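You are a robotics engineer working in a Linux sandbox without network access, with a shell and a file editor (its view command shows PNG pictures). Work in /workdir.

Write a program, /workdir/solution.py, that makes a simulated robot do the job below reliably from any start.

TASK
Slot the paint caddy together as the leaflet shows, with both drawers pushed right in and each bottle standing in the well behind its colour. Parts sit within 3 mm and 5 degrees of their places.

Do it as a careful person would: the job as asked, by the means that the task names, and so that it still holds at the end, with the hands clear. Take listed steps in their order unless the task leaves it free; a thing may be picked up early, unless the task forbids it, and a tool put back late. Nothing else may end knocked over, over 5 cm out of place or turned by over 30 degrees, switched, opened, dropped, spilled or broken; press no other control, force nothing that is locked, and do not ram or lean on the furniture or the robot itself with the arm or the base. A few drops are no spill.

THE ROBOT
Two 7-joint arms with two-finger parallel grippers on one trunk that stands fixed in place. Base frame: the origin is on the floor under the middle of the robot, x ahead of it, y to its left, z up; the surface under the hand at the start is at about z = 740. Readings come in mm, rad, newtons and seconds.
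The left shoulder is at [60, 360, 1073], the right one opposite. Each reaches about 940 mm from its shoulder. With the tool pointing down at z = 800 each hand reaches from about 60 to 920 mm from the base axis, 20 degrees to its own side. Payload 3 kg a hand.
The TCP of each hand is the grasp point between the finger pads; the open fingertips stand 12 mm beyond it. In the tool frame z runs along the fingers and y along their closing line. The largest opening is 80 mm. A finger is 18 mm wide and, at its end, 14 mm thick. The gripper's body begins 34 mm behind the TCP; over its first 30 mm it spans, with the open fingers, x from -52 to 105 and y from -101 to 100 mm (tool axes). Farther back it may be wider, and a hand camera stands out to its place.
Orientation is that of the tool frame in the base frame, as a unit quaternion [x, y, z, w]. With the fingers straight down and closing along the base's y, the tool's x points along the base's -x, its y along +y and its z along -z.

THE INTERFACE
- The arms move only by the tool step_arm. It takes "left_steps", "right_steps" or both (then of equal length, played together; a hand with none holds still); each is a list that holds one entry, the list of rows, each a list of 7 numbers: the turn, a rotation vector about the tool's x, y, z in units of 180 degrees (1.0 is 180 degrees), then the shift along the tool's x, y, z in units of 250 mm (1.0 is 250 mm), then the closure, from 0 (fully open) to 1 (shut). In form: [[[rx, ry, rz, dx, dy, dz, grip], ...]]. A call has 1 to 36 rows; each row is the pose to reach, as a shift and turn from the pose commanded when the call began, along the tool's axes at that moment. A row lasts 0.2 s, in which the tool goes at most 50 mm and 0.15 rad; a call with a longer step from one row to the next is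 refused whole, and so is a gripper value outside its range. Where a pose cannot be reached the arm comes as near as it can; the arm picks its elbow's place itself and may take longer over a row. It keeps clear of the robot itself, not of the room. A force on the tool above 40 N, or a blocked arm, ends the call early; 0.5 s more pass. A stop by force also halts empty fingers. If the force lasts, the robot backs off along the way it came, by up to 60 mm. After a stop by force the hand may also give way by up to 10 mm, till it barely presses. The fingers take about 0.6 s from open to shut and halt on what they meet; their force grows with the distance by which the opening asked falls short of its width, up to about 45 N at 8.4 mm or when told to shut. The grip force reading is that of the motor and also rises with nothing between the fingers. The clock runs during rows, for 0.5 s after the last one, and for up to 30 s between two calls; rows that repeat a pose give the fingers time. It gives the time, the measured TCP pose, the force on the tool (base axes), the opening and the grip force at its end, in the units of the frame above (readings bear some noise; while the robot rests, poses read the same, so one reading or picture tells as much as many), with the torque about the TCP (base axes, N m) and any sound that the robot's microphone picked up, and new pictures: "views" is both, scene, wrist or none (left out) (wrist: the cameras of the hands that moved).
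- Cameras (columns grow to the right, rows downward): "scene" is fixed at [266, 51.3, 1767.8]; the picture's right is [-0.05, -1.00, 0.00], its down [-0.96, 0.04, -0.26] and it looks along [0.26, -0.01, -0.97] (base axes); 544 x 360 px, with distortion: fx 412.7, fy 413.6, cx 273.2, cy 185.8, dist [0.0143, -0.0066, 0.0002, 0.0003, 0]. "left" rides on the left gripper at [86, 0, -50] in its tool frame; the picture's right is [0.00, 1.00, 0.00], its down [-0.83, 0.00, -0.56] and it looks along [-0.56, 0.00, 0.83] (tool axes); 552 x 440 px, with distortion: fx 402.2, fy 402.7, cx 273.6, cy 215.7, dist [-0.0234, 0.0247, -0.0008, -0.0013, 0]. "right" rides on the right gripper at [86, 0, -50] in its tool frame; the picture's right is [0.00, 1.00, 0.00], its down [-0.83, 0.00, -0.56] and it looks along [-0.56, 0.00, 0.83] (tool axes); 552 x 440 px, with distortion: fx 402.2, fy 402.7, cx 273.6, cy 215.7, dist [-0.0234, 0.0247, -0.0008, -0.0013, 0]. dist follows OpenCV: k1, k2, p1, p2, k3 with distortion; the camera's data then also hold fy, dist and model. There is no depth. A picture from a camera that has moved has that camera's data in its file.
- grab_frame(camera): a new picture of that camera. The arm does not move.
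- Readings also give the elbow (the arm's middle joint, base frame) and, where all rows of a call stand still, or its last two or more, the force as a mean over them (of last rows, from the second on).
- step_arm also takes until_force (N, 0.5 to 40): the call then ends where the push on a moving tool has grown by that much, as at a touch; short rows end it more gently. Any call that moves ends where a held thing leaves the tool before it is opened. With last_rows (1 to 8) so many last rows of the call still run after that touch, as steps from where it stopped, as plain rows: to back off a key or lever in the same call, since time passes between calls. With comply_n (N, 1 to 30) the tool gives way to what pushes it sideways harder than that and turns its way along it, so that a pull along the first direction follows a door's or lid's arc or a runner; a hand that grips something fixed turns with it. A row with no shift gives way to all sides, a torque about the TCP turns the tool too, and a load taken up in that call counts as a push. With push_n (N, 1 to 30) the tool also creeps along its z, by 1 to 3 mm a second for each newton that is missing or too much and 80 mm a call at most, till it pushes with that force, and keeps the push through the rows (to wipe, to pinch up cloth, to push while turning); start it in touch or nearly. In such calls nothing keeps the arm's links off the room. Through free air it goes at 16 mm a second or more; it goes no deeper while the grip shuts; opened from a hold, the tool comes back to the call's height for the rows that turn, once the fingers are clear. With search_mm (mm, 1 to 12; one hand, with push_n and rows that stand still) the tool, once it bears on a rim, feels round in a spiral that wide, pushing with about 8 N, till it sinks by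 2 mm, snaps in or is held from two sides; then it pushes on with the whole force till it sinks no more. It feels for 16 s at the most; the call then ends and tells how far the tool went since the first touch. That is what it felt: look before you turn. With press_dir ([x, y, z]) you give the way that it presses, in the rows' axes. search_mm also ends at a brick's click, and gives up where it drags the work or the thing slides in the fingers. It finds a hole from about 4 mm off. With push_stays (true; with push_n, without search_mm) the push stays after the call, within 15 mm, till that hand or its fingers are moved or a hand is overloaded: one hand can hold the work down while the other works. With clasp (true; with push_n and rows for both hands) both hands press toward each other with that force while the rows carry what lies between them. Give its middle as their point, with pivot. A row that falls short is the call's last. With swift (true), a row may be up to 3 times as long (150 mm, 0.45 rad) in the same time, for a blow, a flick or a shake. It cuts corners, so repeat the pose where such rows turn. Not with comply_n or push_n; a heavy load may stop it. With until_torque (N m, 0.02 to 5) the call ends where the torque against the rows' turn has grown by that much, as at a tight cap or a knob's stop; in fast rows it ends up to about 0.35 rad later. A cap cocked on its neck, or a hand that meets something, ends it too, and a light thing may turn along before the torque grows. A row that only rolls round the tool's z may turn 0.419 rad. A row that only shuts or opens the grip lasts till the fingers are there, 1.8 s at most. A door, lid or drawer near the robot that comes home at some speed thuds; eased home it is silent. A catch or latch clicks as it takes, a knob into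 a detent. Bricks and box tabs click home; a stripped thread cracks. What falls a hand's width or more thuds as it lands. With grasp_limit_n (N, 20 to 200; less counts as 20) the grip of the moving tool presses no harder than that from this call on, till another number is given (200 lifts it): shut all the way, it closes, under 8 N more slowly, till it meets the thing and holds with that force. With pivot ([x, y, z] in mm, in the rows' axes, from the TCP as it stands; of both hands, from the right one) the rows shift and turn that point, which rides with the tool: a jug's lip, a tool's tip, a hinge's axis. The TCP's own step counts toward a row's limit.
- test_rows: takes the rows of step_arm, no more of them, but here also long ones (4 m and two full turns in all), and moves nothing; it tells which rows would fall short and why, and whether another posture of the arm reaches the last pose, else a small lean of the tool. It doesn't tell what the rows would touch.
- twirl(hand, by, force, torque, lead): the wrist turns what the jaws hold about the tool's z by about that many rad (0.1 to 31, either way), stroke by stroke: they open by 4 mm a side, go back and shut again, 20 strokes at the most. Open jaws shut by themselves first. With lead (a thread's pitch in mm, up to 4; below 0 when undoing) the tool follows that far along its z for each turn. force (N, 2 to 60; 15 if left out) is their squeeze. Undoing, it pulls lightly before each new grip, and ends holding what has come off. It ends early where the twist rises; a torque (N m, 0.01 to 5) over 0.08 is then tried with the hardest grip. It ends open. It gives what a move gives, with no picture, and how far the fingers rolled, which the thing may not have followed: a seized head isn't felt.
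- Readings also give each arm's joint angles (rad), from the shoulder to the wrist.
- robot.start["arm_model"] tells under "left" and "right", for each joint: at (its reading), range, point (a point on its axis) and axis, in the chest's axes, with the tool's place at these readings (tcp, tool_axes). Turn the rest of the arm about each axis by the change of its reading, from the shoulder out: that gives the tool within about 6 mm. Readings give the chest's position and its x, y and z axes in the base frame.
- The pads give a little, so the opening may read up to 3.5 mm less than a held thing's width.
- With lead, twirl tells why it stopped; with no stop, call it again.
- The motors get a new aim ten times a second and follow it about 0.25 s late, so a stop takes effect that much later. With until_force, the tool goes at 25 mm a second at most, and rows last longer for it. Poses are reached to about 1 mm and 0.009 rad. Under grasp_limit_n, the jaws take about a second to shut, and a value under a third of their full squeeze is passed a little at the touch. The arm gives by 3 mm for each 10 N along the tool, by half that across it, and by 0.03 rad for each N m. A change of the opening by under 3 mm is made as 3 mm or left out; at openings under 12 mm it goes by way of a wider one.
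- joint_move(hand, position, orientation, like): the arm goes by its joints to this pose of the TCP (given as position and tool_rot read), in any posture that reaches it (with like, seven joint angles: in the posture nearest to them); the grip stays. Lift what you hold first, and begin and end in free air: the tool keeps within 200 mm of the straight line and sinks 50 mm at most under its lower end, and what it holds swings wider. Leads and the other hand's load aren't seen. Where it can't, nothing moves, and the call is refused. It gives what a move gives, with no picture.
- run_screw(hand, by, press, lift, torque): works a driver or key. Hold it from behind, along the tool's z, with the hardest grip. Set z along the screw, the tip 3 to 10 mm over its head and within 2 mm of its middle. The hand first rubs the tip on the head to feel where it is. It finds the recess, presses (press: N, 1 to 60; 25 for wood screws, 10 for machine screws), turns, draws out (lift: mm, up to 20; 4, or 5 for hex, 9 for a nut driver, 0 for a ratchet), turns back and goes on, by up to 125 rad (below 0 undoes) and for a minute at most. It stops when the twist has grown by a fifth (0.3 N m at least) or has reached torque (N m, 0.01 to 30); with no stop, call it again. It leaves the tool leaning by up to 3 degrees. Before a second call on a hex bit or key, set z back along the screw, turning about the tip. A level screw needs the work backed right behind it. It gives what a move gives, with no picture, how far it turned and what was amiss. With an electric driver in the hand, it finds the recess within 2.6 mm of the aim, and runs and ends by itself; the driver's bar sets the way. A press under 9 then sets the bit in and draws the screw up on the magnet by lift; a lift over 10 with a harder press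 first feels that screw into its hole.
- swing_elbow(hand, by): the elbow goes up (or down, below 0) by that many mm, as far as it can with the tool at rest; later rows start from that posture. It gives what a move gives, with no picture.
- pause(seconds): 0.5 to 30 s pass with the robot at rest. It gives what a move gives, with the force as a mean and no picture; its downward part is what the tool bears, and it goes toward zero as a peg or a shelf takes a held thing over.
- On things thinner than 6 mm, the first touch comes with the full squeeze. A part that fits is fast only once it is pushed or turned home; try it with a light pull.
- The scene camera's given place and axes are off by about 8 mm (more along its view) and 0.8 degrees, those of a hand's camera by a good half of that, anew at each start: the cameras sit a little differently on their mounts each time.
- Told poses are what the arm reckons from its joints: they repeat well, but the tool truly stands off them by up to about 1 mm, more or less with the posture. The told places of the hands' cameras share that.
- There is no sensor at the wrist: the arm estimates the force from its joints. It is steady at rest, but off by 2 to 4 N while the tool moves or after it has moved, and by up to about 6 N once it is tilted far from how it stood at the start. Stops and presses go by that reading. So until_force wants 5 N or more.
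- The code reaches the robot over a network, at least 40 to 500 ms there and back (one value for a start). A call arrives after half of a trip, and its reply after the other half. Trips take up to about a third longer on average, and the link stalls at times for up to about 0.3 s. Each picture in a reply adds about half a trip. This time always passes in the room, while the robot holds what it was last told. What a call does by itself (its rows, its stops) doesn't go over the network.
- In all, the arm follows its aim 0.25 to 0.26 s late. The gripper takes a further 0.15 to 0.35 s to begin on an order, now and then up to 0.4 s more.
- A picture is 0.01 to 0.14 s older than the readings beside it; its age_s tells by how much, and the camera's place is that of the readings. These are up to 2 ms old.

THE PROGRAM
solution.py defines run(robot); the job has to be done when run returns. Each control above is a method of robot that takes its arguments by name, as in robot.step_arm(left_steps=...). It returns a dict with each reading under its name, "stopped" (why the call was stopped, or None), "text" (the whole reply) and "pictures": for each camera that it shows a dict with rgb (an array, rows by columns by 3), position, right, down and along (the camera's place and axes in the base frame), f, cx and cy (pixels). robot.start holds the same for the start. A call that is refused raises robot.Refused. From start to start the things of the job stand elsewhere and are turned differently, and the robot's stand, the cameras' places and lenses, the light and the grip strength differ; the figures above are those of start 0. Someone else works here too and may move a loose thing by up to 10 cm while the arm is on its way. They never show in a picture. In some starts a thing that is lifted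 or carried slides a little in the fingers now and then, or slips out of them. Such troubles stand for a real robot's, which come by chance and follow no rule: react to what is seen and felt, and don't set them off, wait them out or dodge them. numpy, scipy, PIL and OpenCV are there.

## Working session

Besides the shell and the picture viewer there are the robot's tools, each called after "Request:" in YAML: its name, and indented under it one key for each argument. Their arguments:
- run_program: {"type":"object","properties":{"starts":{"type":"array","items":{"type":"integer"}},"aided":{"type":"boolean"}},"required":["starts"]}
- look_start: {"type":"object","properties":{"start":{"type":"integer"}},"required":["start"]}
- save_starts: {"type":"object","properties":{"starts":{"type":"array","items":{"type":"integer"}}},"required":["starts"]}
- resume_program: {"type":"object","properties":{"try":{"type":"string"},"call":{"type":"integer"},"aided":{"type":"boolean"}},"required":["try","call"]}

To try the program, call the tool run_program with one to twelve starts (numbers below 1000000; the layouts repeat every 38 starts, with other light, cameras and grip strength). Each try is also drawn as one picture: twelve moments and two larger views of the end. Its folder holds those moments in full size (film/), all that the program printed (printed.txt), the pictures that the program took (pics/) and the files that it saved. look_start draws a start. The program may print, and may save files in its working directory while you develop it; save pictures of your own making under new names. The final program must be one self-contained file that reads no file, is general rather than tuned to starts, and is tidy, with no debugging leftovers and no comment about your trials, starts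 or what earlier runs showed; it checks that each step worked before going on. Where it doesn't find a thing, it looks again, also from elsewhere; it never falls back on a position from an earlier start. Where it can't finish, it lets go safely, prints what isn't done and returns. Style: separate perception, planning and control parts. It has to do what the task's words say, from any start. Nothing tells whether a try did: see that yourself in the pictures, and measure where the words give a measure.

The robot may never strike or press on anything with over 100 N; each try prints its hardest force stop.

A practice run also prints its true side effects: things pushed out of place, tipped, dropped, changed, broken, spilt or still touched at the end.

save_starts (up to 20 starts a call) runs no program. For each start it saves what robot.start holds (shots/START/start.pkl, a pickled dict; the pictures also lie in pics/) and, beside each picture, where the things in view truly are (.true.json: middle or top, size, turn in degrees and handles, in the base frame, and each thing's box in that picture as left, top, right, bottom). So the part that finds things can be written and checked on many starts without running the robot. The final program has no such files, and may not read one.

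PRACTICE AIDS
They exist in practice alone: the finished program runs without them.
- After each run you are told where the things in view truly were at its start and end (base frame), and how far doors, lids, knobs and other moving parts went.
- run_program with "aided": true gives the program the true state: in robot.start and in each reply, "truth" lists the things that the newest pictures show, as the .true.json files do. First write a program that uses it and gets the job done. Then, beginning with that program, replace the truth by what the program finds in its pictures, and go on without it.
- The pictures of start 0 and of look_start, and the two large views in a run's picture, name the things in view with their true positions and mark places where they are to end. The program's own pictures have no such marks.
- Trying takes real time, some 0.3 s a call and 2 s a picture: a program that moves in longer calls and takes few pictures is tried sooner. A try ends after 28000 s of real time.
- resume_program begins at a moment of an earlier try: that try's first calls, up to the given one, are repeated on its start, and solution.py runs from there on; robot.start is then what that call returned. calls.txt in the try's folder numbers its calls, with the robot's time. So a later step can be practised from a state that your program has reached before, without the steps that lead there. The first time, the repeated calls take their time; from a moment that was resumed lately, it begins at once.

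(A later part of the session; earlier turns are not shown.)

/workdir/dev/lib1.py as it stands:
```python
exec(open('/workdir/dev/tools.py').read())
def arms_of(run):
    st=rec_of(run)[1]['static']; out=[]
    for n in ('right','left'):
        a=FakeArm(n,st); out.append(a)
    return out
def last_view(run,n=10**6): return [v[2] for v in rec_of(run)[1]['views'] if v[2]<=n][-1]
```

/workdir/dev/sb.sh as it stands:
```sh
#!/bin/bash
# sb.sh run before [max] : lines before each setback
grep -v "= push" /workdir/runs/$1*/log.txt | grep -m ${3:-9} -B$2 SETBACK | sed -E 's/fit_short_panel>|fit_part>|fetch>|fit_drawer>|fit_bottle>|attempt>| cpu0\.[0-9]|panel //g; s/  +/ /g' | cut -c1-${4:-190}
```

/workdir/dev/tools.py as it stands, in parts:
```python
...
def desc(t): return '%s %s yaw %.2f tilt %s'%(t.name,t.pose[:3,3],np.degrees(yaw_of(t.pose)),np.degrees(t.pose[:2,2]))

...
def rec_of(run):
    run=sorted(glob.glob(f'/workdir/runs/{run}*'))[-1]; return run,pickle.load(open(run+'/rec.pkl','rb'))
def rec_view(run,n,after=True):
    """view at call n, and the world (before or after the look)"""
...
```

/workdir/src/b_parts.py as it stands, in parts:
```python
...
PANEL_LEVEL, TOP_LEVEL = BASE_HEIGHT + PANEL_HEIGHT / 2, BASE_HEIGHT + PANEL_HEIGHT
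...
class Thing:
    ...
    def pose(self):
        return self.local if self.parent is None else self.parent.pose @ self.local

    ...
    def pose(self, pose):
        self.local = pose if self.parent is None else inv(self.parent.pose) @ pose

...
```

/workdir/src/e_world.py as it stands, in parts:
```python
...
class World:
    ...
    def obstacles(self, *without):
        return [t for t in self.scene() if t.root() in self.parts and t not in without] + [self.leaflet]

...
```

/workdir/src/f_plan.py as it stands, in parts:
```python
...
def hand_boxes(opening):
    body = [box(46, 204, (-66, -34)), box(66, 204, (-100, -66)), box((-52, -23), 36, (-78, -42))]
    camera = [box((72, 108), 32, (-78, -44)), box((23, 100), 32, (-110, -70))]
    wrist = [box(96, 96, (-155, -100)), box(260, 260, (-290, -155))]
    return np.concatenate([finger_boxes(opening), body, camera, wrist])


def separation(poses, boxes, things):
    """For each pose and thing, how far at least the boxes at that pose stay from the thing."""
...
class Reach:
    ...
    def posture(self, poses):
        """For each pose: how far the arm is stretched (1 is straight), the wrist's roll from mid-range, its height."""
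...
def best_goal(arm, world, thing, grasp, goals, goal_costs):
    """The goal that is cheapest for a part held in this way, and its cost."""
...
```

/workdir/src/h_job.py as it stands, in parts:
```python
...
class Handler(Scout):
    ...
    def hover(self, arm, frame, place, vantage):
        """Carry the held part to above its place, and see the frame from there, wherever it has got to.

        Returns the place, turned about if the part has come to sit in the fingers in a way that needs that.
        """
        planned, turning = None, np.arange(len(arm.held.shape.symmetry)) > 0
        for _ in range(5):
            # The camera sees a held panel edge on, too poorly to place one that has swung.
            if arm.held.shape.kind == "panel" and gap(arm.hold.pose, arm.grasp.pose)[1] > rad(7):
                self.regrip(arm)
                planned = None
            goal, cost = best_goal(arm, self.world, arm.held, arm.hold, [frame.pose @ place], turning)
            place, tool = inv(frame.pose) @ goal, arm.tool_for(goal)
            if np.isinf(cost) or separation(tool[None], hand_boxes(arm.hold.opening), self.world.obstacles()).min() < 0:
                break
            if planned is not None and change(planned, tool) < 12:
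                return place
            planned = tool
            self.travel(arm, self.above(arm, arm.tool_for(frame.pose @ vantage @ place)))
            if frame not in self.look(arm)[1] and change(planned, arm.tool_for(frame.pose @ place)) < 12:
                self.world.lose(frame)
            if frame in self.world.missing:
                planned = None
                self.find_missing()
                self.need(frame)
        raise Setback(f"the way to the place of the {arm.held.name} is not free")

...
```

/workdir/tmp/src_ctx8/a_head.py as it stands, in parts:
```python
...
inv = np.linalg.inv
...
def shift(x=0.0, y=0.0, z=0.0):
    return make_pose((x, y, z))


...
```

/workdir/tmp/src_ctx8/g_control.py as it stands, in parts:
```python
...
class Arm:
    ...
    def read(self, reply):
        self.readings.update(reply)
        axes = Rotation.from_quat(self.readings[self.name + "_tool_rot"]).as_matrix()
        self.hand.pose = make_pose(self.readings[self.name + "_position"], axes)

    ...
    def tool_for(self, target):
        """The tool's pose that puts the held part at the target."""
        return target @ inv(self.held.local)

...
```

```bash
cd /workdir; cat > dev/e36.py <<'E'
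exec(open('/workdir/dev/lib1.py').read())
run='034_start12'; arms=arms_of(run); v,w=rec_view(run,147); t=w.top; t.parent.pose=v.tool
for k,p in [x for x in rec_of(run)[1]['views'] if x[2]==147][0][12]:
    if w.parts[k] is t: t.pose=p
P=(w.base.pose@shift(z=TOP_LEVEL)@inv(t.local))[None]; r=arms[0].reach
print(desc(w.base),P[0,:3,3],[np.round(x,3) for x in r.posture(P)],[np.round(x,3) for x in r.posture(shift(z=80)@P)],r.roll_span,dict(zip([o.name for o in w.obstacles()],separation(P,hand_boxes(48),w.obstacles())[0].round())))
E
python dev/e36.py | sed 's/np.float64//g'
```

```text
base [660.46 -39.26 739.83] yaw -92.10 tilt [-0.01 -0.01] [655.89 -58.76 822.76] [array([0.85]), array([0.09]), array([1037.23])] [array([0.85]), array([0.12]), array([1116.76])] 2.8623460681608 {'panel holder': (134.0), 'base': (53.0), 'drawer': (157.0), 'red bottle': (92.0), 'green bottle': (169.0), 'blue bottle': (82.0), 'short panel': (42.0), 'back panel': (1.0), 'leaflet': (108.0)}
```

```bash
cd /workdir; python - <<'E'
p='src/h_job.py'; s=open(p).read()
old=s[s.index("            goal, cost = best_goal(arm, self.world, arm.held, arm.hold, [frame.pose @ place], turning)"):s.index("            if np.isinf(cost) or separation(tool")]
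new='''            # The last bit of the way down is felt, so the hand need not be clear there.
            goal, cost = best_goal(arm, self.world, arm.held, arm.hold, [frame.pose @ shift(z=2) @ place], turning)
            place, tool = shift(z=-2) @ inv(frame.pose) @ goal, arm.tool_for(goal)
'''
s=s.replace(old,new)
open(p,'w').write(s)
E
python dev/build.py; python dev/dry.py 0 3 1
```

```text
0 | L0 | ok |  | park | 0 | push | 0 | hs | [0. 0.] | 2s | nudged base 4 [463.  91.]
1 | L1 | ok |  | park | 1 | push | 0 | hs | [0. 0.] | 2s | nudged drawer 0 [ 629. -384.]
2 | L2 | ok |  | park | 2 | push | 0 | hs | [0. 0.] | 2s | nudged drawer 0 [ 649. -223.]
3 | L3 | ok |  | park | 1 | push | 0 | hs | [0. 0.] | 2s | nudged drawer 0 [ 595. -318.]
```

Request:
run_program:
  starts: [13,32,15,16,17,18,19,20]
  aided: true

```text
start 13: the program ran to its end; ended at 573 s after 313 calls; force stops 0; side effects: none; picture: runs/035_start13/film.png
truly, at the start (base frame, mm): slotted caddy base middle [687.0, 65.0, 748.0], turned -167.0 degrees; short upright panel middle [651.0, 281.0, 778.0], turned -106.0 degrees; short upright panel middle [691.0, 269.0, 778.0], turned -106.0 degrees; short upright panel middle [732.0, 258.0, 778.0], turned -106.0 degrees; long back panel middle [772.0, 246.0, 778.0], turned -106.0 degrees; caddy top middle [756.0, -121.0, 751.0], turned -84.0 degrees; small caddy drawer middle [620.0, -104.0, 761.0], turned 18.0 degrees; small caddy drawer middle [526.0, -240.0, 761.0], turned 37.0 degrees; sealed red wash middle [474.0, 20.0, 779.0], turned -99.0 degrees; sealed green wash middle [570.0, 118.0, 779.0], turned -77.0 degrees; sealed blue wash middle [521.0, -67.0, 779.0], turned 47.0 degrees; panel holder middle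 [711.0, 264.0, 748.0], turned -106.0 degrees; pink mould half middle [580.0, 510.0, 749.0], turned -97.0 degrees; clamp bar middle [680.0, 475.0, 745.0], turned -87.0 degrees; paint caddy leaflet middle [924.0, 33.0, 873.0], turned -89.0 degrees
truly, at the end (base frame, mm): slotted caddy base middle [523.0, 139.0, 748.0], turned -107.0 degrees; short upright panel middle [519.0, 140.0, 778.0], turned -16.0 degrees; short upright panel middle [538.0, 203.0, 778.0], turned -16.0 degrees; short upright panel middle [501.0, 77.0, 778.0], turned -16.0 degrees; long back panel middle [555.0, 130.0, 778.0], turned 73.0 degrees; caddy top middle [524.0, 139.0, 812.0], turned -107.0 degrees; small caddy drawer middle [529.0, 172.0, 777.0], turned -107.0 degrees; small caddy drawer middle [511.0, 109.0, 777.0], turned -106.0 degrees; sealed red wash middle [531.0, 176.0, 849.0], turned -132.0 degrees; sealed green wash middle [519.0, 140.0, 849.0], turned -177.0 degrees; sealed blue wash middle [509.0, 103.0, 849.0], turned -59.0 degrees; model barrel middle [475.0, -615.0, 752.0], turned -90.0 degrees; pink mould half middle [580.0, 510.0, 749.0], turned -97.0 degrees; figurine middle [565.0, -605.0, 753.0], turned -75.0 degrees; brown box left front ear middle [464.0, -715.0, 741.0], turned to -0.0 degrees (shut 90.0, open 0.0); model altar middle [655.0, -610.0, 750.0], turned -99.0 degrees
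truly, parts that move: brown box left lid wing turns from 90 (shut) to 0 (open) degrees: 0 at the start, 0 to 0 on the way, 0 at the end; brown box left front ear turns from 90 (shut) to 0 (open) degrees: -0 at the start, -0 to -0 on the way, -0 at the end
The caddy is put together.

start 32: the program ran to its end; ended at 629 s after 340 calls; force stops 0; side effects: none; picture: runs/035_start32/film.png
truly, at the start (base frame, mm): slotted caddy base middle [755.0, -87.0, 748.0], turned -14.0 degrees; short upright panel middle [536.0, 126.0, 778.0], turned -70.0 degrees; short upright panel middle [575.0, 140.0, 778.0], turned -70.0 degrees; short upright panel middle [615.0, 155.0, 778.0], turned -70.0 degrees; long back panel middle [654.0, 169.0, 778.0], turned -70.0 degrees; caddy top middle [421.0, -228.0, 751.0], turned 94.0 degrees; small caddy drawer middle [771.0, -283.0, 761.0], turned 134.0 degrees; small caddy drawer middle [607.0, -263.0, 761.0], turned -86.0 degrees; sealed red wash middle [740.0, 43.0, 779.0], turned -138.0 degrees; sealed green wash middle [572.0, -70.0, 779.0], turned 103.0 degrees; sealed blue wash middle [936.0, -319.0, 779.0], turned 152.0 degrees; panel holder middle [595.0, 148.0, 748.0], turned -70.0 degrees; pink mould half middle [630.0, 410.0, 749.0], turned -97.0 degrees; clamp bar middle [730.0, 375.0, 745.0], turned -87.0 degrees
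truly, at the end (base frame, mm): slotted caddy base middle [665.0, -38.0, 748.0], turned -74.0 degrees; short upright panel middle [662.0, -40.0, 778.0], turned -164.0 degrees; short upright panel middle [643.0, 24.0, 778.0], turned 16.0 degrees; short upright panel middle [680.0, -103.0, 778.0], turned -164.0 degrees; long back panel middle [698.0, -29.0, 778.0], turned -74.0 degrees; caddy top middle [666.0, -39.0, 812.0], turned -74.0 degrees; small caddy drawer middle [672.0, -71.0, 777.0], turned -74.0 degrees; small caddy drawer middle [653.0, -7.0, 777.0], turned -74.0 degrees; sealed red wash middle [652.0, -3.0, 849.0], turned -50.0 degrees; sealed green wash middle [663.0, -40.0, 848.0], turned 37.0 degrees; sealed blue wash middle [674.0, -77.0, 848.0], turned 46.0 degrees; pink mould half middle [630.0, 410.0, 749.0], turned -97.0 degrees; model barrel middle [525.0, -715.0, 752.0], turned -90.0 degrees
blue bottle: the right hand did not get where it was sent
The caddy is put together.

start 15: the program ran to its end; ended at 480 s after 300 calls; force stops 0; side effects: none; picture: runs/035_start15/film.png
truly, at the start (base frame, mm): slotted caddy base middle [809.0, 132.0, 748.0], turned -61.0 degrees; short upright panel middle [685.0, 317.0, 778.0], turned -88.0 degrees; short upright panel middle [727.0, 318.0, 778.0], turned -88.0 degrees; short upright panel middle [769.0, 319.0, 778.0], turned -88.0 degrees; long back panel middle [811.0, 321.0, 778.0], turned -88.0 degrees; caddy top middle [912.0, -239.0, 751.0], turned -47.0 degrees; small caddy drawer middle [719.0, -68.0, 761.0], turned 171.0 degrees; small caddy drawer middle [607.0, -186.0, 761.0], turned -78.0 degrees; sealed red wash middle [797.0, -113.0, 779.0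], turned 153.0 degrees; sealed green wash middle [670.0, 31.0, 779.0], turned 140.0 degrees; sealed blue wash middle [847.0, -1.0, 779.0], turned -25.0 degrees; panel holder middle [748.0, 319.0, 748.0], turned -88.0 degrees; pink mould half middle [680.0, 560.0, 749.0], turned -97.0 degrees; clamp bar middle [780.0, 525.0, 745.0], turned -87.0 degrees
truly, at the end (base frame, mm): slotted caddy base middle [627.0, 141.0, 748.0], turned -74.0 degrees; short upright panel middle [605.0, 203.0, 778.0], turned 16.0 degrees; short upright panel middle [641.0, 77.0, 778.0], turned 16.0 degrees; long back panel middle [659.0, 150.0, 778.0], turned -74.0 degrees; caddy top middle [627.0, 141.0, 812.0], turned -74.0 degrees; small caddy drawer middle [615.0, 172.0, 777.0], turned -74.0 degrees; small caddy drawer middle [633.0, 108.0, 777.0], turned -74.0 degrees; sealed red wash middle [613.0, 177.0, 848.0], turned -103.0 degrees; sealed green wash middle [624.0, 140.0, 848.0], turned 166.0 degrees; sealed blue wash middle [634.0, 104.0, 848.0], turned -54.0 degrees; model barrel middle [575.0, -565.0, 752.0], turned -90.0 degrees; brown box left front ear middle [564.0, -665.0, 741.0], turned to -0.0 degrees (shut 90.0, open 0.0); figurine middle [665.0, -555.0, 753.0], turned -75.0 degrees; pink mould half middle [680.0, 560.0, 749.0], turned -97.0 degrees
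truly, parts that move: brown box left front ear turns from 90 (shut) to 0 (open) degrees: -0 at the start, -0 to -0 on the way, -0 at the end
The caddy is put together.

start 16: the program ran to its end; ended at 869 s after 485 calls; force stops 0; side effects: none; picture: runs/035_start16/film.png
truly, at the start (base frame, mm): slotted caddy base middle [667.0, -29.0, 748.0], turned 16.0 degrees; short upright panel middle [584.0, 208.0, 778.0], turned -75.0 degrees; short upright panel middle [625.0, 219.0, 778.0], turned -75.0 degrees; short upright panel middle [666.0, 230.0, 778.0], turned -75.0 degrees; long back panel middle [706.0, 240.0, 778.0], turned -75.0 degrees; caddy top middle [816.0, -339.0, 751.0], turned -35.0 degrees; small caddy drawer middle [581.0, -157.0, 761.0], turned 86.0 degrees; small caddy drawer middle [571.0, -313.0, 761.0], turned -110.0 degrees; sealed red wash middle [780.0, -145.0, 779.0], turned -26.0 degrees; sealed green wash middle [792.0, -28.0, 779.0], turned 140.0 degrees; sealed blue wash middle [724.0, -148.0, 779.0], turned -175.0 degrees; panel holder middle [645.0, 224.0, 748.0], turned -75.0 degrees; pink mould half middle [580.0, 460.0, 749.0], turned -97.0 degrees; clamp bar middle [680.0, 425.0, 745.0], turned -87.0 degrees
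truly, at the end (base frame, mm): long back panel middle [693.0, 31.0, 778.0], turned -74.0 degrees; caddy top middle [661.0, 22.0, 811.0], turned -74.0 degrees; sealed red wash middle [647.0, 58.0, 848.0], turned 69.0 degrees; sealed green wash middle [657.0, 22.0, 848.0], turned 49.0 degrees; sealed blue wash middle [668.0, -16.0, 848.0], turned -46.0 degrees; pink mould half middle [580.0, 460.0, 749.0], turned -97.0 degrees; model barrel middle [475.0, -665.0, 752.0], turned -90.0 degrees; figurine middle [565.0, -655.0, 753.0], turned -75.0 degrees; mould clamp base middle [625.0, 640.0, 774.0], turned -90.0 degrees; clamp bar middle [680.0, 425.0, 745.0], turned -87.0 degrees; brown box left front ear middle [464.0, -765.0, 741.0], turned to -0.0 degrees (shut 90.0, open 0.0)
truly, parts that move: brown box left front ear turns from 90 (shut) to 0 (open) degrees: -0 at the start, -0 to -0 on the way, -0 at the end
second drawer: the drawer has slipped out of the fingers
second drawer: the blue bottle has slipped out of the fingers
second drawer: the drawer has slipped out of the fingers
second drawer: the drawer has slipped out of the fingers
The caddy is put together.

start 17: the program ran to its end; ended at 566 s after 330 calls; force stops 0; side effects: none; picture: runs/035_start17/film.png
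truly, at the start (base frame, mm): slotted caddy base middle [655.0, -26.0, 748.0], turned -115.0 degrees; short upright panel middle [593.0, 174.0, 778.0], turned -64.0 degrees; short upright panel middle [631.0, 192.0, 778.0], turned -64.0 degrees; short upright panel middle [668.0, 210.0, 778.0], turned -64.0 degrees; long back panel middle [706.0, 229.0, 778.0], turned -64.0 degrees; caddy top middle [713.0, -205.0, 751.0], turned 92.0 degrees; small caddy drawer middle [561.0, -177.0, 761.0], turned -17.0 degrees; small caddy drawer middle [603.0, -269.0, 761.0], turned -78.0 degrees; sealed red wash middle [465.0, -289.0, 779.0], turned -127.0 degrees; sealed green wash middle [422.0, 134.0, 779.0], turned -85.0 degrees; sealed blue wash middle [466.0, -153.0, 779.0], turned -34.0 degrees; panel holder middle [649.0, 201.0, 748.0], turned -64.0 degrees; clamp bar middle [680.0, 425.0, 745.0], turned -87.0 degrees; pink mould half middle [580.0, 460.0, 749.0], turned -97.0 degrees; sealed casting stone tub middle [950.0, 305.0, 813.0], turned -98.0 degrees
truly, at the end (base frame, mm): slotted caddy base middle [585.0, -20.0, 748.0], turned -119.0 degrees; short upright panel middle [582.0, -18.0, 778.0], turned -29.0 degrees; short upright panel middle [613.0, 39.0, 778.0], turned -29.0 degrees; short upright panel middle [550.0, -76.0, 778.0], turned 151.0 degrees; long back panel middle [614.0, -36.0, 778.0], turned -119.0 degrees; caddy top middle [586.0, -20.0, 812.0], turned -119.0 degrees; small caddy drawer middle [567.0, -47.0, 777.0], turned -119.0 degrees; small caddy drawer middle [598.0, 10.0, 777.0], turned -119.0 degrees; sealed red wash middle [601.0, 16.0, 849.0], turned -73.0 degrees; sealed green wash middle [583.0, -18.0, 849.0], turned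 -23.0 degrees; sealed blue wash middle [564.0, -52.0, 849.0], turned -80.0 degrees; pink mould half middle [580.0, 460.0, 749.0], turned -97.0 degrees; model barrel middle [475.0, -665.0, 752.0], turned -90.0 degrees; figurine middle [565.0, -655.0, 753.0], turned -75.0 degrees; mould clamp base middle [625.0, 640.0, 774.0], turned -90.0 degrees; clamp bar middle [680.0, 425.0, 745.0], turned -87.0 degrees
truly, parts that move: brown box left front ear turns from 90 (shut) to 0 (open) degrees: -0 at the start, -0 to -0 on the way, -0 at the end; brown box left back ear turns from 90 (shut) to 0 (open) degrees: 0 at the start, 0 to 0 on the way, 0 at the end; brown box left side turns from 90 (shut) to 0 (open) degrees: -0 at the start, -0 to -0 on the way, -0 at the end; brown box left lid wing turns from 90 (shut) to 0 (open) degrees: 0 at the start, 0 to 0 on the way, 0 at the end
second drawer: the drawer has been moved
The caddy is put together.

start 18: the program ran to its end; ended at 571 s after 293 calls; force stops 0; side effects: none; picture: runs/035_start18/film.png
truly, at the start (base frame, mm): slotted caddy base middle [622.0, -44.0, 748.0], turned -3.0 degrees; short upright panel middle [605.0, 221.0, 778.0], turned -99.0 degrees; short upright panel middle [647.0, 214.0, 778.0], turned -99.0 degrees; short upright panel middle [688.0, 207.0, 778.0], turned -99.0 degrees; long back panel middle [730.0, 201.0, 778.0], turned -99.0 degrees; caddy top middle [770.0, -317.0, 751.0], turned 2.0 degrees; small caddy drawer middle [605.0, -175.0, 761.0], turned 11.0 degrees; small caddy drawer middle [591.0, -270.0, 761.0], turned -70.0 degrees; sealed red wash middle [801.0, -73.0, 779.0], turned -77.0 degrees; sealed green wash middle [816.0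, 54.0, 779.0], turned 13.0 degrees; sealed blue wash middle [743.0, -93.0, 779.0], turned -95.0 degrees; panel holder middle [667.0, 211.0, 748.0], turned -99.0 degrees; pink mould half middle [630.0, 460.0, 749.0], turned -97.0 degrees; clamp bar middle [730.0, 425.0, 745.0], turned -87.0 degrees; sealed casting stone tub middle [1000.0, 305.0, 813.0], turned -98.0 degrees; figurine middle [615.0, -655.0, 753.0], turned -75.0 degrees
truly, at the end (base frame, mm): slotted caddy base middle [626.0, -23.0, 748.0], turned -103.0 degrees; short upright panel middle [637.0, 43.0, 778.0], turned -13.0 degrees; short upright panel middle [607.0, -86.0, 778.0], turned -13.0 degrees; long back panel middle [658.0, -30.0, 778.0], turned -103.0 degrees; caddy top middle [627.0, -22.0, 812.0], turned -103.0 degrees; sealed red wash middle [632.0, 16.0, 849.0], turned 168.0 degrees; sealed green wash middle [623.0, -22.0, 848.0], turned -70.0 degrees; sealed blue wash middle [614.0, -58.0, 848.0], turned 55.0 degrees; model barrel middle [525.0, -665.0, 752.0], turned -90.0 degrees; pink mould half middle [630.0, 460.0, 749.0], turned -97.0 degrees; figurine middle [615.0, -655.0, 753.0], turned -75.0 degrees
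The caddy is put together.

start 19: the program ran to its end; ended at 655 s after 400 calls; force stops 0; side effects: none; picture: runs/035_start19/film.png
truly, at the start (base frame, mm): slotted caddy base middle [700.0, -13.0, 748.0], turned -120.0 degrees; short upright panel middle [552.0, 228.0, 778.0], turned -95.0 degrees; short upright panel middle [594.0, 224.0, 778.0], turned -95.0 degrees; short upright panel middle [636.0, 220.0, 778.0], turned -95.0 degrees; long back panel middle [678.0, 216.0, 778.0], turned -95.0 degrees; caddy top middle [739.0, -313.0, 751.0], turned 102.0 degrees; small caddy drawer middle [548.0, -186.0, 761.0], turned -168.0 degrees; small caddy drawer middle [565.0, -279.0, 761.0], turned -70.0 degrees; sealed red wash middle [748.0, 124.0, 779.0], turned 172.0 degrees; sealed green wash middle [577.0, -67.0, 779.0], turned -131.0 degrees; sealed blue wash middle [800.0, -138.0, 779.0], turned -73.0 degrees; panel holder middle [615.0, 222.0, 748.0], turned -95.0 degrees; pink mould half middle [580.0, 460.0, 749.0], turned -97.0 degrees; clamp bar middle [680.0, 425.0, 745.0], turned -87.0 degrees; paint caddy leaflet middle [929.0, -30.0, 873.0], turned -90.0 degrees; sealed casting stone tub middle [950.0, 305.0, 813.0], turned -98.0 degrees
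truly, at the end (base frame, mm): slotted caddy base middle [484.0, 85.0, 748.0], turned -47.0 degrees; short upright panel middle [482.0, 82.0, 778.0], turned 43.0 degrees; short upright panel middle [436.0, 131.0, 778.0], turned 43.0 degrees; short upright panel middle [526.0, 34.0, 778.0], turned -136.0 degrees; caddy top middle [485.0, 85.0, 812.0], turned -47.0 degrees; small caddy drawer middle [459.0, 107.0, 777.0], turned -47.0 degrees; small caddy drawer middle [504.0, 59.0, 777.0], turned -47.0 degrees; sealed red wash middle [456.0, 110.0, 848.0], turned 127.0 degrees; sealed green wash middle [482.0, 83.0, 848.0], turned -74.0 degrees; sealed blue wash middle [508.0, 55.0, 848.0], turned -90.0 degrees; pink mould half middle [580.0, 460.0, 749.0], turned -97.0 degrees; model barrel middle [475.0, -665.0, 752.0], turned -90.0 degrees; figurine middle [565.0, -655.0, 753.0], turned -75.0 degrees; mould clamp base middle [625.0, 640.0, 774.0], turned -90.0 degrees; clamp bar middle [680.0, 425.0, 745.0], turned -87.0 degrees; brown box left front ear middle [464.0, -764.0, 741.0], turned to -0.0 degrees (shut 90.0, open 0.0)
truly, parts that move: brown box left front ear turns from 90 (shut) to 0 (open) degrees: -0 at the start, -0 to -0 on the way, -0 at the end
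second short panel: the short panel does not go in
second short panel: the short panel does not go in
The caddy is put together.

start 20: the program ran to its end; ended at 527 s after 304 calls; force stops 0; side effects: none; picture: runs/035_start20/film.png
truly, at the start (base frame, mm): slotted caddy base middle [716.0, -43.0, 748.0], turned 83.0 degrees; short upright panel middle [618.0, 132.0, 778.0], turned -91.0 degrees; short upright panel middle [660.0, 131.0, 778.0], turned -91.0 degrees; short upright panel middle [702.0, 130.0, 778.0], turned -91.0 degrees; long back panel middle [744.0, 129.0, 778.0], turned -91.0 degrees; caddy top middle [778.0, -334.0, 751.0], turned 80.0 degrees; small caddy drawer middle [507.0, -169.0, 761.0], turned -158.0 degrees; small caddy drawer middle [707.0, -183.0, 761.0], turned -102.0 degrees; sealed red wash middle [567.0, -58.0, 779.0], turned 33.0 degrees; sealed green wash middle [818.0, 229.0, 779.0], turned 14.0 degrees; sealed blue wash middle [521.0, 8.0, 779.0], turned -33.0 degrees; panel holder middle [681.0, 131.0, 748.0], turned -91.0 degrees; pink mould half middle [630.0, 460.0, 749.0], turned -97.0 degrees; clamp bar middle [730.0, 425.0, 745.0], turned -87.0 degrees
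truly, at the end (base frame, mm): slotted caddy base middle [724.0, -60.0, 748.0], turned -89.0 degrees; short upright panel middle [720.0, -60.0, 778.0], turned 1.0 degrees; short upright panel middle [719.0, 6.0, 778.0], turned 1.0 degrees; short upright panel middle [721.0, -126.0, 778.0], turned 1.0 degrees; long back panel middle [757.0, -60.0, 778.0], turned -89.0 degrees; caddy top middle [725.0, -60.0, 812.0], turned -89.0 degrees; small caddy drawer middle [720.0, -27.0, 777.0], turned -89.0 degrees; small caddy drawer middle [721.0, -93.0, 777.0], turned -89.0 degrees; sealed red wash middle [720.0, -21.0, 849.0], turned 130.0 degrees; sealed green wash middle [721.0, -60.0, 849.0], turned -62.0 degrees; sealed blue wash middle [722.0, -99.0, 849.0], turned -78.0 degrees; model barrel middle [525.0, -665.0, 752.0], turned -90.0 degrees; pink mould half middle [630.0, 460.0, 749.0], turned -97.0 degrees; figurine middle [615.0, -655.0, 753.0], turned -75.0 degrees
truly, parts that move: brown box left lid wing turns from 90 (shut) to 0 (open) degrees: 0 at the start, 0 to 0 on the way, 0 at the end
The caddy is put together.
```

```bash
cd /workdir; python dev/st.py 035 | cut -c1-190; grep -c "leant" runs/035*/log.txt | grep -v ":0"; bash dev/sb.sh 035_start32 6 | cut -c1-260
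```

```text
035_start13 J1 0.9 J3 0.7 swing 9 jm 3 picks 12 hover 11 lineup 11 feel 9 dr 4 conf F/N 0 0 reach 0 front [-37.0, -37.0]
035_start15 J1 1.2 J3 0.6 swing 8 jm 4 picks 11 hover 13 lineup 14 feel 11 dr 4 conf F/N 0 0 reach 0 front [-37.2, -37.0]
035_start16 J1 1.6 J3 0.8 swing 13 jm 7 picks 19 hover 10 lineup 13 feel 8 dr 4 conf F/N 0 0 reach 0 front [-37.1, -37.2]
     206 333.7 SETBACK hover>travel>go>move the drawer has slipped out of the fingers
     214 348.8 SPACE blue bottle fallen [ 724.77 -149.37 751.73] tilt 91.0
     225  374.7 HELD drawer d=[-0.8 0.29 10.49] r=[ 0.02 -0.36 -0.09] sup=[ 1. 105.] cpu0.3
     256 426.7 SETBACK hand_over>travel>go>move the blue bottle has slipped out of the fingers
     264 442.2 SPACE blue bottle MISSING [ 704.85 -132.18 883.25] tilt 97.0
     264 442.2 SPACE blue bottle MISSING [ 704.85 -132.18 883.25] tilt 97.0
     287 493.7 SPACE blue bottle fallen [ 722.72 -342.38 752.68] tilt 91.0
     330 580.4 SETBACK hover>travel>go>move the drawer has slipped out of the fingers
     338 595.3 SPACE drawer fallen [ 606.95 -248.13 768.65] tilt 89.0
     370 671.2 SETBACK fetch>pick>lift>move the drawer has slipped out of the fingers
035_start17 J1 1.0 J3 0.7 swing 7 jm 4 picks 13 hover 13 lineup 14 feel 11 dr 4 conf F/N 0 0 reach 0 front [-36.9, -36.9]
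     233 395.5 SETBACK enter_drawer>fetch>pick>grip the drawer has been moved
035_start18 J1 1.1 J3 0.7 swing 10 jm 5 picks 11 hover 10 lineup 11 feel 8 dr 4 conf F/N 0 0 reach 0 front [-37.1, -37.4]
035_start19 J1 1.6 J3 0.9 swing 10 jm 6 picks 13 hover 21 lineup 23 feel 19 dr 4 conf F/N 0 0 reach 0 front [-37.4, -37.4]
      80  144.6 HELD short panel d=[ 2.38 -0.58 -3.52] r=[-0.33 -2.16 -0.38] sup=[ 0.97 39. ] cpu0.3
     108 179.1 SETBACK attempt>fit_part>slot_in the short panel does not go in
     144 225.1 SETBACK recover>put_away>put_down>slot_in the short panel does not go in
     159 252.1 SPACE short panel fallen [776.68 277.06 769.28] tilt 0.0
035_start20 J1 0.9 J3 0.7 swing 14 jm 5 picks 12 hover 10 lineup 10 feel 8 dr 4 conf F/N 0 0 reach 0 front [-37.5, -37.2]
      51   84.5 HELD short panel d=[0.25 0.25 6.52] r=[ 0.07 -1.7 -0.12] sup=[ 0.94 48. ] cpu0.3
      84  141.8 HELD drawer d=[-0.4 0.2 7.02] r=[ 0.05 -0.72 0.11] sup=[ 0.88 88. ] cpu0.4
035_start32 J1 0.8 J3 1.2 swing 12 jm 9 picks 13 hover 10 lineup 10 feel 8 dr 4 conf F/N 0 0 reach 2 front [-37.4, -37.2]
     261 489.2 SETBACK park>put_down>set_down>move the right hand did not get where it was sent
 259 487.0 r put_down>set_down>move>raise_elbow swing_elbow [800.8, -350.0, 865.8] F [1, 3, -3] w 23.4 J [0.6, 1.0, -0.7, 1.9, -0.0, -0.6, -2.5]
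 259 487.0 TEXT right hand out of reach, approached as far as the arm can: row 1 [0.588, 0.995, -0.672, 1.894, -0.021, -0.571, -2.482]
 260 488.1 r park>put_down>set_down>move 8 [801.4, -348.3, 855.7] F [-2, 4, -3] w 23.4 J [0.6, 1.0, -0.7, 1.9, 0.0, -0.6, -2.5]
 260 488.1 TEXT right hand out of reach, approached as far as the arm can: row 2 (row 2: joint 6 at its end (1 is at the shoulder); short by 8.0 mm and 0.0 rad) [0.595, 1.025, -0.674, 1.878,
 261 489.2 r put_down>set_down>move>raise_elbow swing_elbow [801.6, -349.1, 855.5] F [0, 3, -2] w 23.4 J [0.6, 1.0, -0.6, 1.9, 0.0, -0.6, -2.5]
 261 489.2 TEXT right hand out of reach, approached as far as the arm can: row 1 [0.567, 1.007, -0.628, 1.878, 0.042, -0.571, -2.546]
 261 489.2 SETBACK park>put_down>set_down>move the right hand did not get where it was sent
```

```bash
cd /workdir; awk '$1>=78 && $1<=150' runs/035_start19/log.txt | grep -v "settle\|=====" | sed -E 's/fit_part>|attempt>| cpu0\.[0-9]|panel //g; s/stopped in row ([0-9]+).*J /STOP\1 /; s/ +/ /g; s/ J \[.*//' | cut -c1-190 | head -70
```

```text
 78 138.8 l fetch>pick>lift>move 5 [593.6, 224.1, 889.5] F [1, -1, -1] w 5.5
 79 144.6 l hover>travel>go>move 26 [430.7, 124.1, 889.4] F [-1, -1, 0] w 5.5
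 80 144.6 l LOOK slot_in>hover holder:0.7/0.1 base:0.7/0.1 red bottle:0.3/0.0 HELD short d=[ 2.38 -0.58 -3.52] r=[-0.33 -2.16 -0.38] sup=[ 0.97 39. ] 
 81 147.6 l slot_in>line_up>move 10 [432.8, 126.3, 801.5] F [-1, 0, -1] w 5.5
 82 147.6 l LOOK slot_in>line_up holder:0.7/0.0 base:0.4/0.1 HELD short d=[-0.19 0.02 -0.24] r=[ 0.01 -0.4 0.01] sup=[ 0.9 39. ] 
 83 148.9 l slot_in>feel 4 [432.2, 125.8, 799.8] F [0, 0, 0] w 5.5 STOP2 [0.4, 0.3, 0.1, 2.6, 0.0, 0.3, 1.3]
 84 149.9 l slot_in>move 2 [432.5, 125.7, 806.1] F [0, 1, -1] w 5.5
 85 151.7 l hover>travel>go>move 6 [432.8, 126.2, 888.2] F [1, 0, 0] w 5.5
 86 151.7 l LOOK slot_in>hover holder:0.4/0.0 base:0.1/0.1 red bottle:0.5/0.0 HELD short d=[-0.06 -0.01 -0.02] r=[-0.02 -0.1 -0. ] sup=[ 0.95 39. ] 
 87 154.5 l slot_in>line_up>move 10 [432.6, 126.4, 801.5] F [0, -1, 0] w 5.5
 88 154.5 l LOOK slot_in>line_up holder:0.5/0.2 base:0.3/0.1 HELD short d=[ 0.14 0.11 -0.07] r=[-0.01 -0.02 0.05] sup=[ 0.9 39. ] 
 89 156.2 l slot_in>feel 4 [432.4, 126.4, 793.4] F [0, -2, 1] w 5.5 STOP4 [0.4, 0.3, 0.1, 2.6, 0.0, 0.3, 1.3]
 90 157.2 l slot_in>move 2 [432.1, 126.5, 799.4] F [0, -1, -2] w 5.5
 91 159.1 l hover>travel>go>move 6 [432.7, 126.4, 888.2] F [0, -1, 0] w 5.5
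 92 159.1 l LOOK slot_in>hover holder:0.7/0.2 base:0.6/0.5 red bottle:1.6/0.0 HELD short d=[-0.06 -0.02 0.06] r=[-0.04 -0.01 -0.04] sup=[ 0.95 39. ] 
 93 161.9 l slot_in>line_up>move 10 [431.6, 126.0, 800.6] F [0, -2, -1] w 5.5
 94 161.9 l LOOK slot_in>line_up holder:0.1/0.1 base:0.4/0.1 HELD short d=[0.09 0.02 0.04] r=[-0. 0.07 0.01] sup=[ 0.87 39. ] 
 95 163.7 l slot_in>feel 4 [432.1, 126.3, 793.6] F [-1, -2, 0] w 5.5 STOP4 [0.4, 0.3, 0.1, 2.6, 0.0, 0.3, 1.3]
 96 164.6 l slot_in>move 2 [432.1, 126.2, 799.1] F [-1, -2, -1] w 5.5
 97 166.4 l hover>travel>go>move 6 [431.7, 127.1, 888.0] F [1, -2, -2] w 5.5
 98 166.4 l LOOK slot_in>hover holder:0.2/0.1 base:0.4/0.1 red bottle:0.3/0.0 HELD short d=[-0.04 0.02 -0.02] r=[-0.04 -0.06 -0.01] sup=[ 0.97 39. ] 
 99 169.2 l slot_in>line_up>move 10 [433.3, 128.0, 801.2] F [0, -1, -1] w 5.5
 100 169.2 l LOOK slot_in>line_up holder:0.2/0.0 base:0.3/0.1 HELD short d=[0.06 0. 0.04] r=[-0.01 0.08 0.01] sup=[ 0.9 39. ] 
 101 170.7 l slot_in>feel 4 [433.1, 128.0, 799.0] F [0, -2, -1] w 5.5 STOP3 [0.4, 0.3, 0.1, 2.6, 0.0, 0.3, 1.3]
 102 171.7 l slot_in>move 2 [433.3, 128.1, 804.7] F [1, -2, -1] w 5.5
 103 173.6 l hover>travel>go>move 6 [432.1, 126.9, 888.4] F [-1, 0, -2] w 5.5
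 104 173.6 l LOOK slot_in>hover holder:0.2/0.1 base:1.0/0.8 red bottle:0.3/0.0 HELD short d=[-0.05 -0.03 -0. ] r=[-0.01 -0.04 -0.03] sup=[ 0.95 39. ] 
 105 176.3 l slot_in>line_up>move 10 [433.7, 129.0, 800.9] F [0, 1, 0] w 5.5
 106 176.3 l LOOK slot_in>line_up holder:0.3/0.1 base:0.4/0.1 HELD short d=[ 0.01 -0.05 0.02] r=[ 0.02 0.04 -0.02] sup=[ 0.92 39. ] 
 107 178.1 l slot_in>feel 4 [434.4, 129.5, 793.5] F [0, 1, 1] w 5.5 STOP4 [0.4, 0.3, 0.1, 2.6, 0.0, 0.3, 1.3]
 108 179.1 l slot_in>move 2 [433.4, 128.6, 799.1] F [1, 1, -2] w 5.5
 108 179.1 SETBACK slot_in the short does not go in
 109 180.7 l review>recover>lift>move 5 [433.2, 129.5, 887.6] F [2, 0, -1] w 5.5
 110 186.6 l hover>travel>go>move 27 [551.4, 225.8, 887.4] F [0, 0, 0] w 5.5
 111 186.6 l LOOK put_away>put_down>slot_in>hover holder:0.5/0.1 base:1.6/0.6 HELD short d=[-0.1 0.01 -0.23] r=[-0.01 -0.14 0.03] sup=[ 0.74 39. ] 
 112 189.6 l put_down>slot_in>line_up>move 10 [551.1, 224.9, 800.8] F [0, -1, 0] w 5.5
 114 190.6 l LOOK put_away>put_down>slot_in>line_up holder:1.0/0.1 base:0.2/0.2 HELD short d=[0.09 0.05 0.09] r=[-0.01 0.04 0.04] sup=[ 0.95 39. ] 
 115 192.2 l put_away>put_down>slot_in>feel 4 [552.1, 225.1, 793.7] F [1, 0, 0] w 5.5 STOP4 [0.1, 0.4, 0.1, 2.3, -0.3, 0.4, -1.2]
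 116 193.2 l put_away>put_down>slot_in>move 2 [552.2, 225.7, 799.7] F [0, 0, -1] w 5.5
 117 195.0 l hover>travel>go>move 6 [552.5, 226.6, 887.9] F [0, 0, -3] w 5.5
 118 195.0 l LOOK put_away>put_down>slot_in>hover holder:1.0/0.1 base:0.4/0.2 HELD short d=[-0.07 -0.03 -0.06] r=[-0.01 -0.04 0.02] sup=[ 0.72 39. ] 
 119 198.0 l put_down>slot_in>line_up>move 10 [552.4, 225.3, 801.4] F [0, -1, 0] w 5.5
 120 198.0 l LOOK put_away>put_down>slot_in>line_up holder:1.1/0.1 base:0.0/0.3 HELD short d=[0.09 0.08 0.09] r=[-0.02 -0.01 0.06] sup=[ 0.92 39. ] 
 121 199.1 l put_down>slot_in>line_up>move 2 [552.7, 226.7, 801.4] F [1, -2, 0] w 5.5
 122 199.1 l LOOK put_away>put_down>slot_in>line_up holder:0.2/0.1 base:0.1/0.1 HELD short d=[-0.01 0.02 0.03] r=[-0.03 0.02 0.03] sup=[ 0.92 39. ] 
 123 200.7 l put_away>put_down>slot_in>feel 4 [552.9, 226.9, 793.6] F [0, 0, -1] w 5.5 STOP4 [0.1, 0.4, 0.1, 2.3, -0.3, 0.4, -1.2]
 124 201.7 l put_away>put_down>slot_in>move 2 [552.6, 226.9, 799.3] F [0, 0, -2] w 5.5
 125 203.5 l hover>travel>go>move 6 [553.2, 226.3, 887.6] F [1, 0, -2] w 5.5
 126 203.5 l LOOK put_away>put_down>slot_in>hover holder:1.2/0.2 base:0.8/0.4 HELD short d=[-0.1 -0.01 -0.16] r=[-0.01 -0.07 0.01] sup=[ 0.77 39. ] 
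 127 206.4 l put_down>slot_in>line_up>move 10 [552.8, 226.0, 800.4] F [1, -1, -1] w 5.5
 128 206.4 l LOOK put_away>put_down>slot_in>line_up holder:1.0/0.2 base:0.7/0.2 HELD short d=[-0.09 0.01 0.01] r=[-0.02 -0.07 0.02] sup=[ 0.97 38. ] 
 129 207.6 l put_down>slot_in>line_up>move 2 [552.5, 226.9, 801.7] F [1, 0, -1] w 5.5
 130 207.6 l LOOK put_away>put_down>slot_in>line_up holder:0.2/0.0 base:0.1/0.0 HELD short d=[-0. -0.04 0.17] r=[-0.02 0.11 -0. ] sup=[ 0.92 39. ] 
 131 209.2 l put_away>put_down>slot_in>feel 4 [552.6, 227.4, 794.0] F [1, 0, 1] w 5.5 STOP4 [0.1, 0.4, 0.2, 2.3, -0.3, 0.4, -1.2]
 132 210.2 l put_away>put_down>slot_in>move 2 [552.9, 227.4, 799.0] F [1, 0, -1] w 5.5
 133 211.9 l hover>travel>go>move 6 [552.8, 226.3, 888.4] F [-1, 0, -2] w 5.5
 134 211.9 l LOOK put_away>put_down>slot_in>hover holder:0.9/0.1 base:0.3/0.2 HELD short d=[ 0. 0.05 -0.11] r=[-0.01 -0.03 0.03] sup=[ 0.87 39. ] 
 135 214.9 l put_down>slot_in>line_up>move 10 [552.0, 224.6, 801.1] F [2, -1, -2] w 5.5
 136 214.9 l LOOK put_away>put_down>slot_in>line_up holder:0.8/0.1 base:0.4/0.3 HELD short d=[0.08 0. 0.25] r=[-0.01 0.14 0.01] sup=[ 0.95 39. ] 
 137 216.6 l put_away>put_down>slot_in>feel 4 [552.2, 224.7, 793.8] F [1, -2, -1] w 5.5 STOP4 [0.1, 0.4, 0.2, 2.3, -0.3, 0.4, -1.2]
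 138 217.6 l put_away>put_down>slot_in>move 2 [552.2, 224.7, 800.0] F [2, 0, -3] w 5.5
 139 219.4 l hover>travel>go>move 6 [553.0, 226.1, 888.0] F [-1, -1, -2] w 5.5
 140 219.4 l LOOK put_away>put_down>slot_in>hover holder:1.2/0.2 base:0.2/0.3 HELD short d=[-0.05 -0.06 0. ] r=[-0.01 0.03 -0.01] sup=[ 0.72 39. ] 
 141 222.3 l put_down>slot_in>line_up>move 10 [552.5, 225.6, 801.4] F [0, -1, -1] w 5.5
 142 222.3 l LOOK put_away>put_down>slot_in>line_up holder:1.1/0.2 base:0.4/0.1 HELD short d=[-0.07 -0. -0.06] r=[-0. -0.1 0.01] sup=[ 0.95 39. ] 
 143 224.1 l put_away>put_down>slot_in>feel 4 [552.8, 225.2, 793.5] F [1, -3, -1] w 5.5 STOP4 [0.1, 0.4, 0.2, 2.3, -0.3, 0.4, -1.2]
 144 225.1 l put_away>put_down>slot_in>move 2 [552.1, 224.6, 799.3] F [2, -2, -2] w 5.5
 144 225.1 SETBACK recover>put_away>put_down>slot_in the short does not go in
 145 226.7 l review>recover>lift>move 5 [552.3, 225.0, 888.2] F [-1, -2, -1] w 5.5
 146 232.1 l set_down>travel>go>move 24 [776.2, 277.1, 885.8] F [0, 0, 0] w 5.5
```

```bash
cd /workdir; cat dev/e11.py; grep -n "def fit" -A52 src/c_vision.py; grep -n "def even_support" -A14 src/*.py | cut -d- -f3-; grep -n "def is_crosswise" -A8 src/*.py | cut -d- -f3-; python dev/ov.py 035_start19 -80 80
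```

```text
# true pose of the held part in the tool frame at each look, against the estimate
exec(open('/workdir/dev/tools.py').read())
for path in sorted(glob.glob(f'/workdir/runs/{sys.argv[1]}*')):
    run=os.path.basename(path); rec=rec_of(run)[1]; truth=dict(rec['truth']); last=None
    for r in rec['views']:
        st=r[13]; held=[k for k,(p,_,_) in enumerate(st['parts'][:12]) if p is not None and p>=12]
        if not held or r[12] is None or r[2] not in truth: last=None; continue
        k=held[0]; t=World().parts[k]; pose=dict(r[12])[k]; c=carry(pose,(t.shape.corners.min(0)+t.shape.corners.max(0))/2)
        key={'panel':t.name.split()[0],'bottle':t.colour,'drawer':'drawer','top':'caddy top'}[t.shape.kind]
        T=[x for x in truth[r[2]] if key in x['name']]
        if not T: continue
        T=min(T,key=lambda x:np.linalg.norm(np.array(x['centre'])-c)); e=(c-T['centre'])@r[4][:3,:3]; tilt=np.degrees(np.arccos(abs(pose[2,2])))
        own=carry(inv(r[4]),T['centre']); moved=0 if last is None else np.linalg.norm(own-last); last=own
        if np.abs(e).max()>2 or abs(tilt-min(T['tilt'],180-T['tilt']))>2.5 or moved>2 or min(T['tilt'],180-T['tilt'])>2: print(run[4:],r[1][:4],r[1][-22:],t.name,'err',e.round(1),'tilt',tilt.round(1),T['tilt'],'moved',round(moved,1),'lean',np.degrees(np.arccos(-r[4][2,2])).round())
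183:def fit(views, things, scene, priors, reaches=(6, 3, 1.5, 0.8), calibrate=False, skip=(), lengthwise=1.0):
184-    """Move each thing, with all that is seated in it, till its edges lie on those in the pictures.
185-
186-    With calibrate, the camera's error on its mount and a small error of each view are fitted too.
187-    Pairs (view, thing) in skip are left out; lengthwise is the weight of edges that run down the picture.
188-    """
189-    count = len(things)
190-    if calibrate:
191-        priors = [*priors, looseness((6, 6, 6), (0.7, 0.7, 0.7))] + [looseness((0.3,) * 3, (0.04,) * 3)] * len(views)
192-    starts = [thing.pose for thing in things]
193-    state = np.zeros((len(priors), 6))
194-    if calibrate:
195-        state[count:] = [views[0].mount.error] + [view.error for view in views]
196-    prior = np.zeros((state.size, state.size))
197-    for k, block in enumerate(priors):
198-        prior[6 * k:6 * k + 6, 6 * k:6 * k + 6] = block
199-    for reach in reaches:
200-        matches = []
201-        for (v, view), (t, thing) in itertools.product(enumerate(views), enumerate(things)):
202-            if (view, thing) not in skip:
203-                parts = [find_edges(view, member, scene, reach) for member in thing.family()]
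204-                points, normals, found, weight, _ = (np.concatenate(column) for column in zip(*parts))
205-                if len(points):
206-                    aims = (view.project(points) * normals).sum(1) + found
207-                    weight = weight * np.where(is_crosswise(normals), 1.0, lengthwise)
208-                    matches.append((v, t, carry(inv(thing.pose), points), normals, aims, weight))
209-        for tighten in (1.0, 0.6, 0.4):
210-            hessian, gradient = prior.copy(), -prior @ state.ravel()
211-            for v, t, local, normals, aims, weight in matches:
212-                view, pose, camera = views[v], things[t].pose, views[v].pose
213-                points = carry(pose, local)
214-                seen = carry(inv(camera), points)
215-                scale = view.focal[0] / seen[:, 2]
216-                errors = aims - (view.project(points) * normals).sum(1)
217-                weights = 2 * weight / (1 + (errors / np.maximum(0.5, 0.6 * tighten * reach * scale)) ** 2) ** 2
218-                pull = scale[:, None] * np.c_[normals, -(normals * seen[:, :2]).sum(1) / seen[:, 2]]
219-                world = pull @ camera[:3, :3].T
220-                jacobian, blocks = np.c_[world, np.cross(points - pose[:3, 3], world)], [t]
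221-                if calibrate:
222-                    own = -np.c_[pull, np.cross(seen, pull)]
223-                    jacobian, blocks = np.c_[jacobian, own, own], [t, count, count + 1 + v]
224-                index = (6 * np.array(blocks)[:, None] + np.arange(6)).ravel()
225-                hessian[np.ix_(index, index)] += jacobian.T @ (weights[:, None] * jacobian)
226-                gradient[index] += jacobian.T @ (weights * errors)
227-            state += np.linalg.solve(hessian, gradient).reshape(-1, 6)
228-            for thing, start, six in zip(things, starts, state):
229-                thing.pose = make_pose(start[:3, 3] + six[:3], turn(six[3:])[:3, :3] @ start[:3, :3])
230-            if calibrate:
231-                views[0].mount.error = state[count].copy()
232-                for view, six in zip(views, state[count + 1:]):
233-                    view.error = six.copy()
234-
235-
src/c_vision.py:165:def even_support(view, thing, scene):
    """The like share, with the edges that run across the picture counting as much as those that run down it."""
    agree, _, normals = agreement(view, thing, scene)
    crosswise = is_crosswise(normals)
    return np.mean([agree[group].sum() / (group.sum() + 1) for group in (crosswise, ~crosswise)])


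def looseness(shifts, turns, axes=np.eye(3)):
    """A prior on a pose as an information matrix, from spreads along and about three axes (mm, degrees)."""
    frame = np.kron(np.eye(2), axes)
    return frame @ np.diag(np.r_[shifts, rad(turns)] ** -2.0) @ frame.T


ON_TABLE = looseness((30, 30, 0.5), (0.15, 0.15, 20))
ROUGHLY_ON_TABLE = looseness((30, 30, 5), (0.7, 0.7, 20))
src/c_vision.py:146:def is_crosswise(normals):
    return np.abs(normals[:, 1]) > 0.7


def agreement(view, thing, scene):
    """For a thing's visible edge points: which the picture shows in their place, which are lit rims, and their normals."""
    reach = 1.9 if thing.shape is HOLDER else 1.0  # the holder is fitted with its panels, which have play in it
    points, normals, found, weight, lit = find_edges(view, thing, scene, reach)
    allowed = np.maximum(1.0, 0.6 * reach * view.focal[0] / np.linalg.norm(points - view.eye, axis=1))
```

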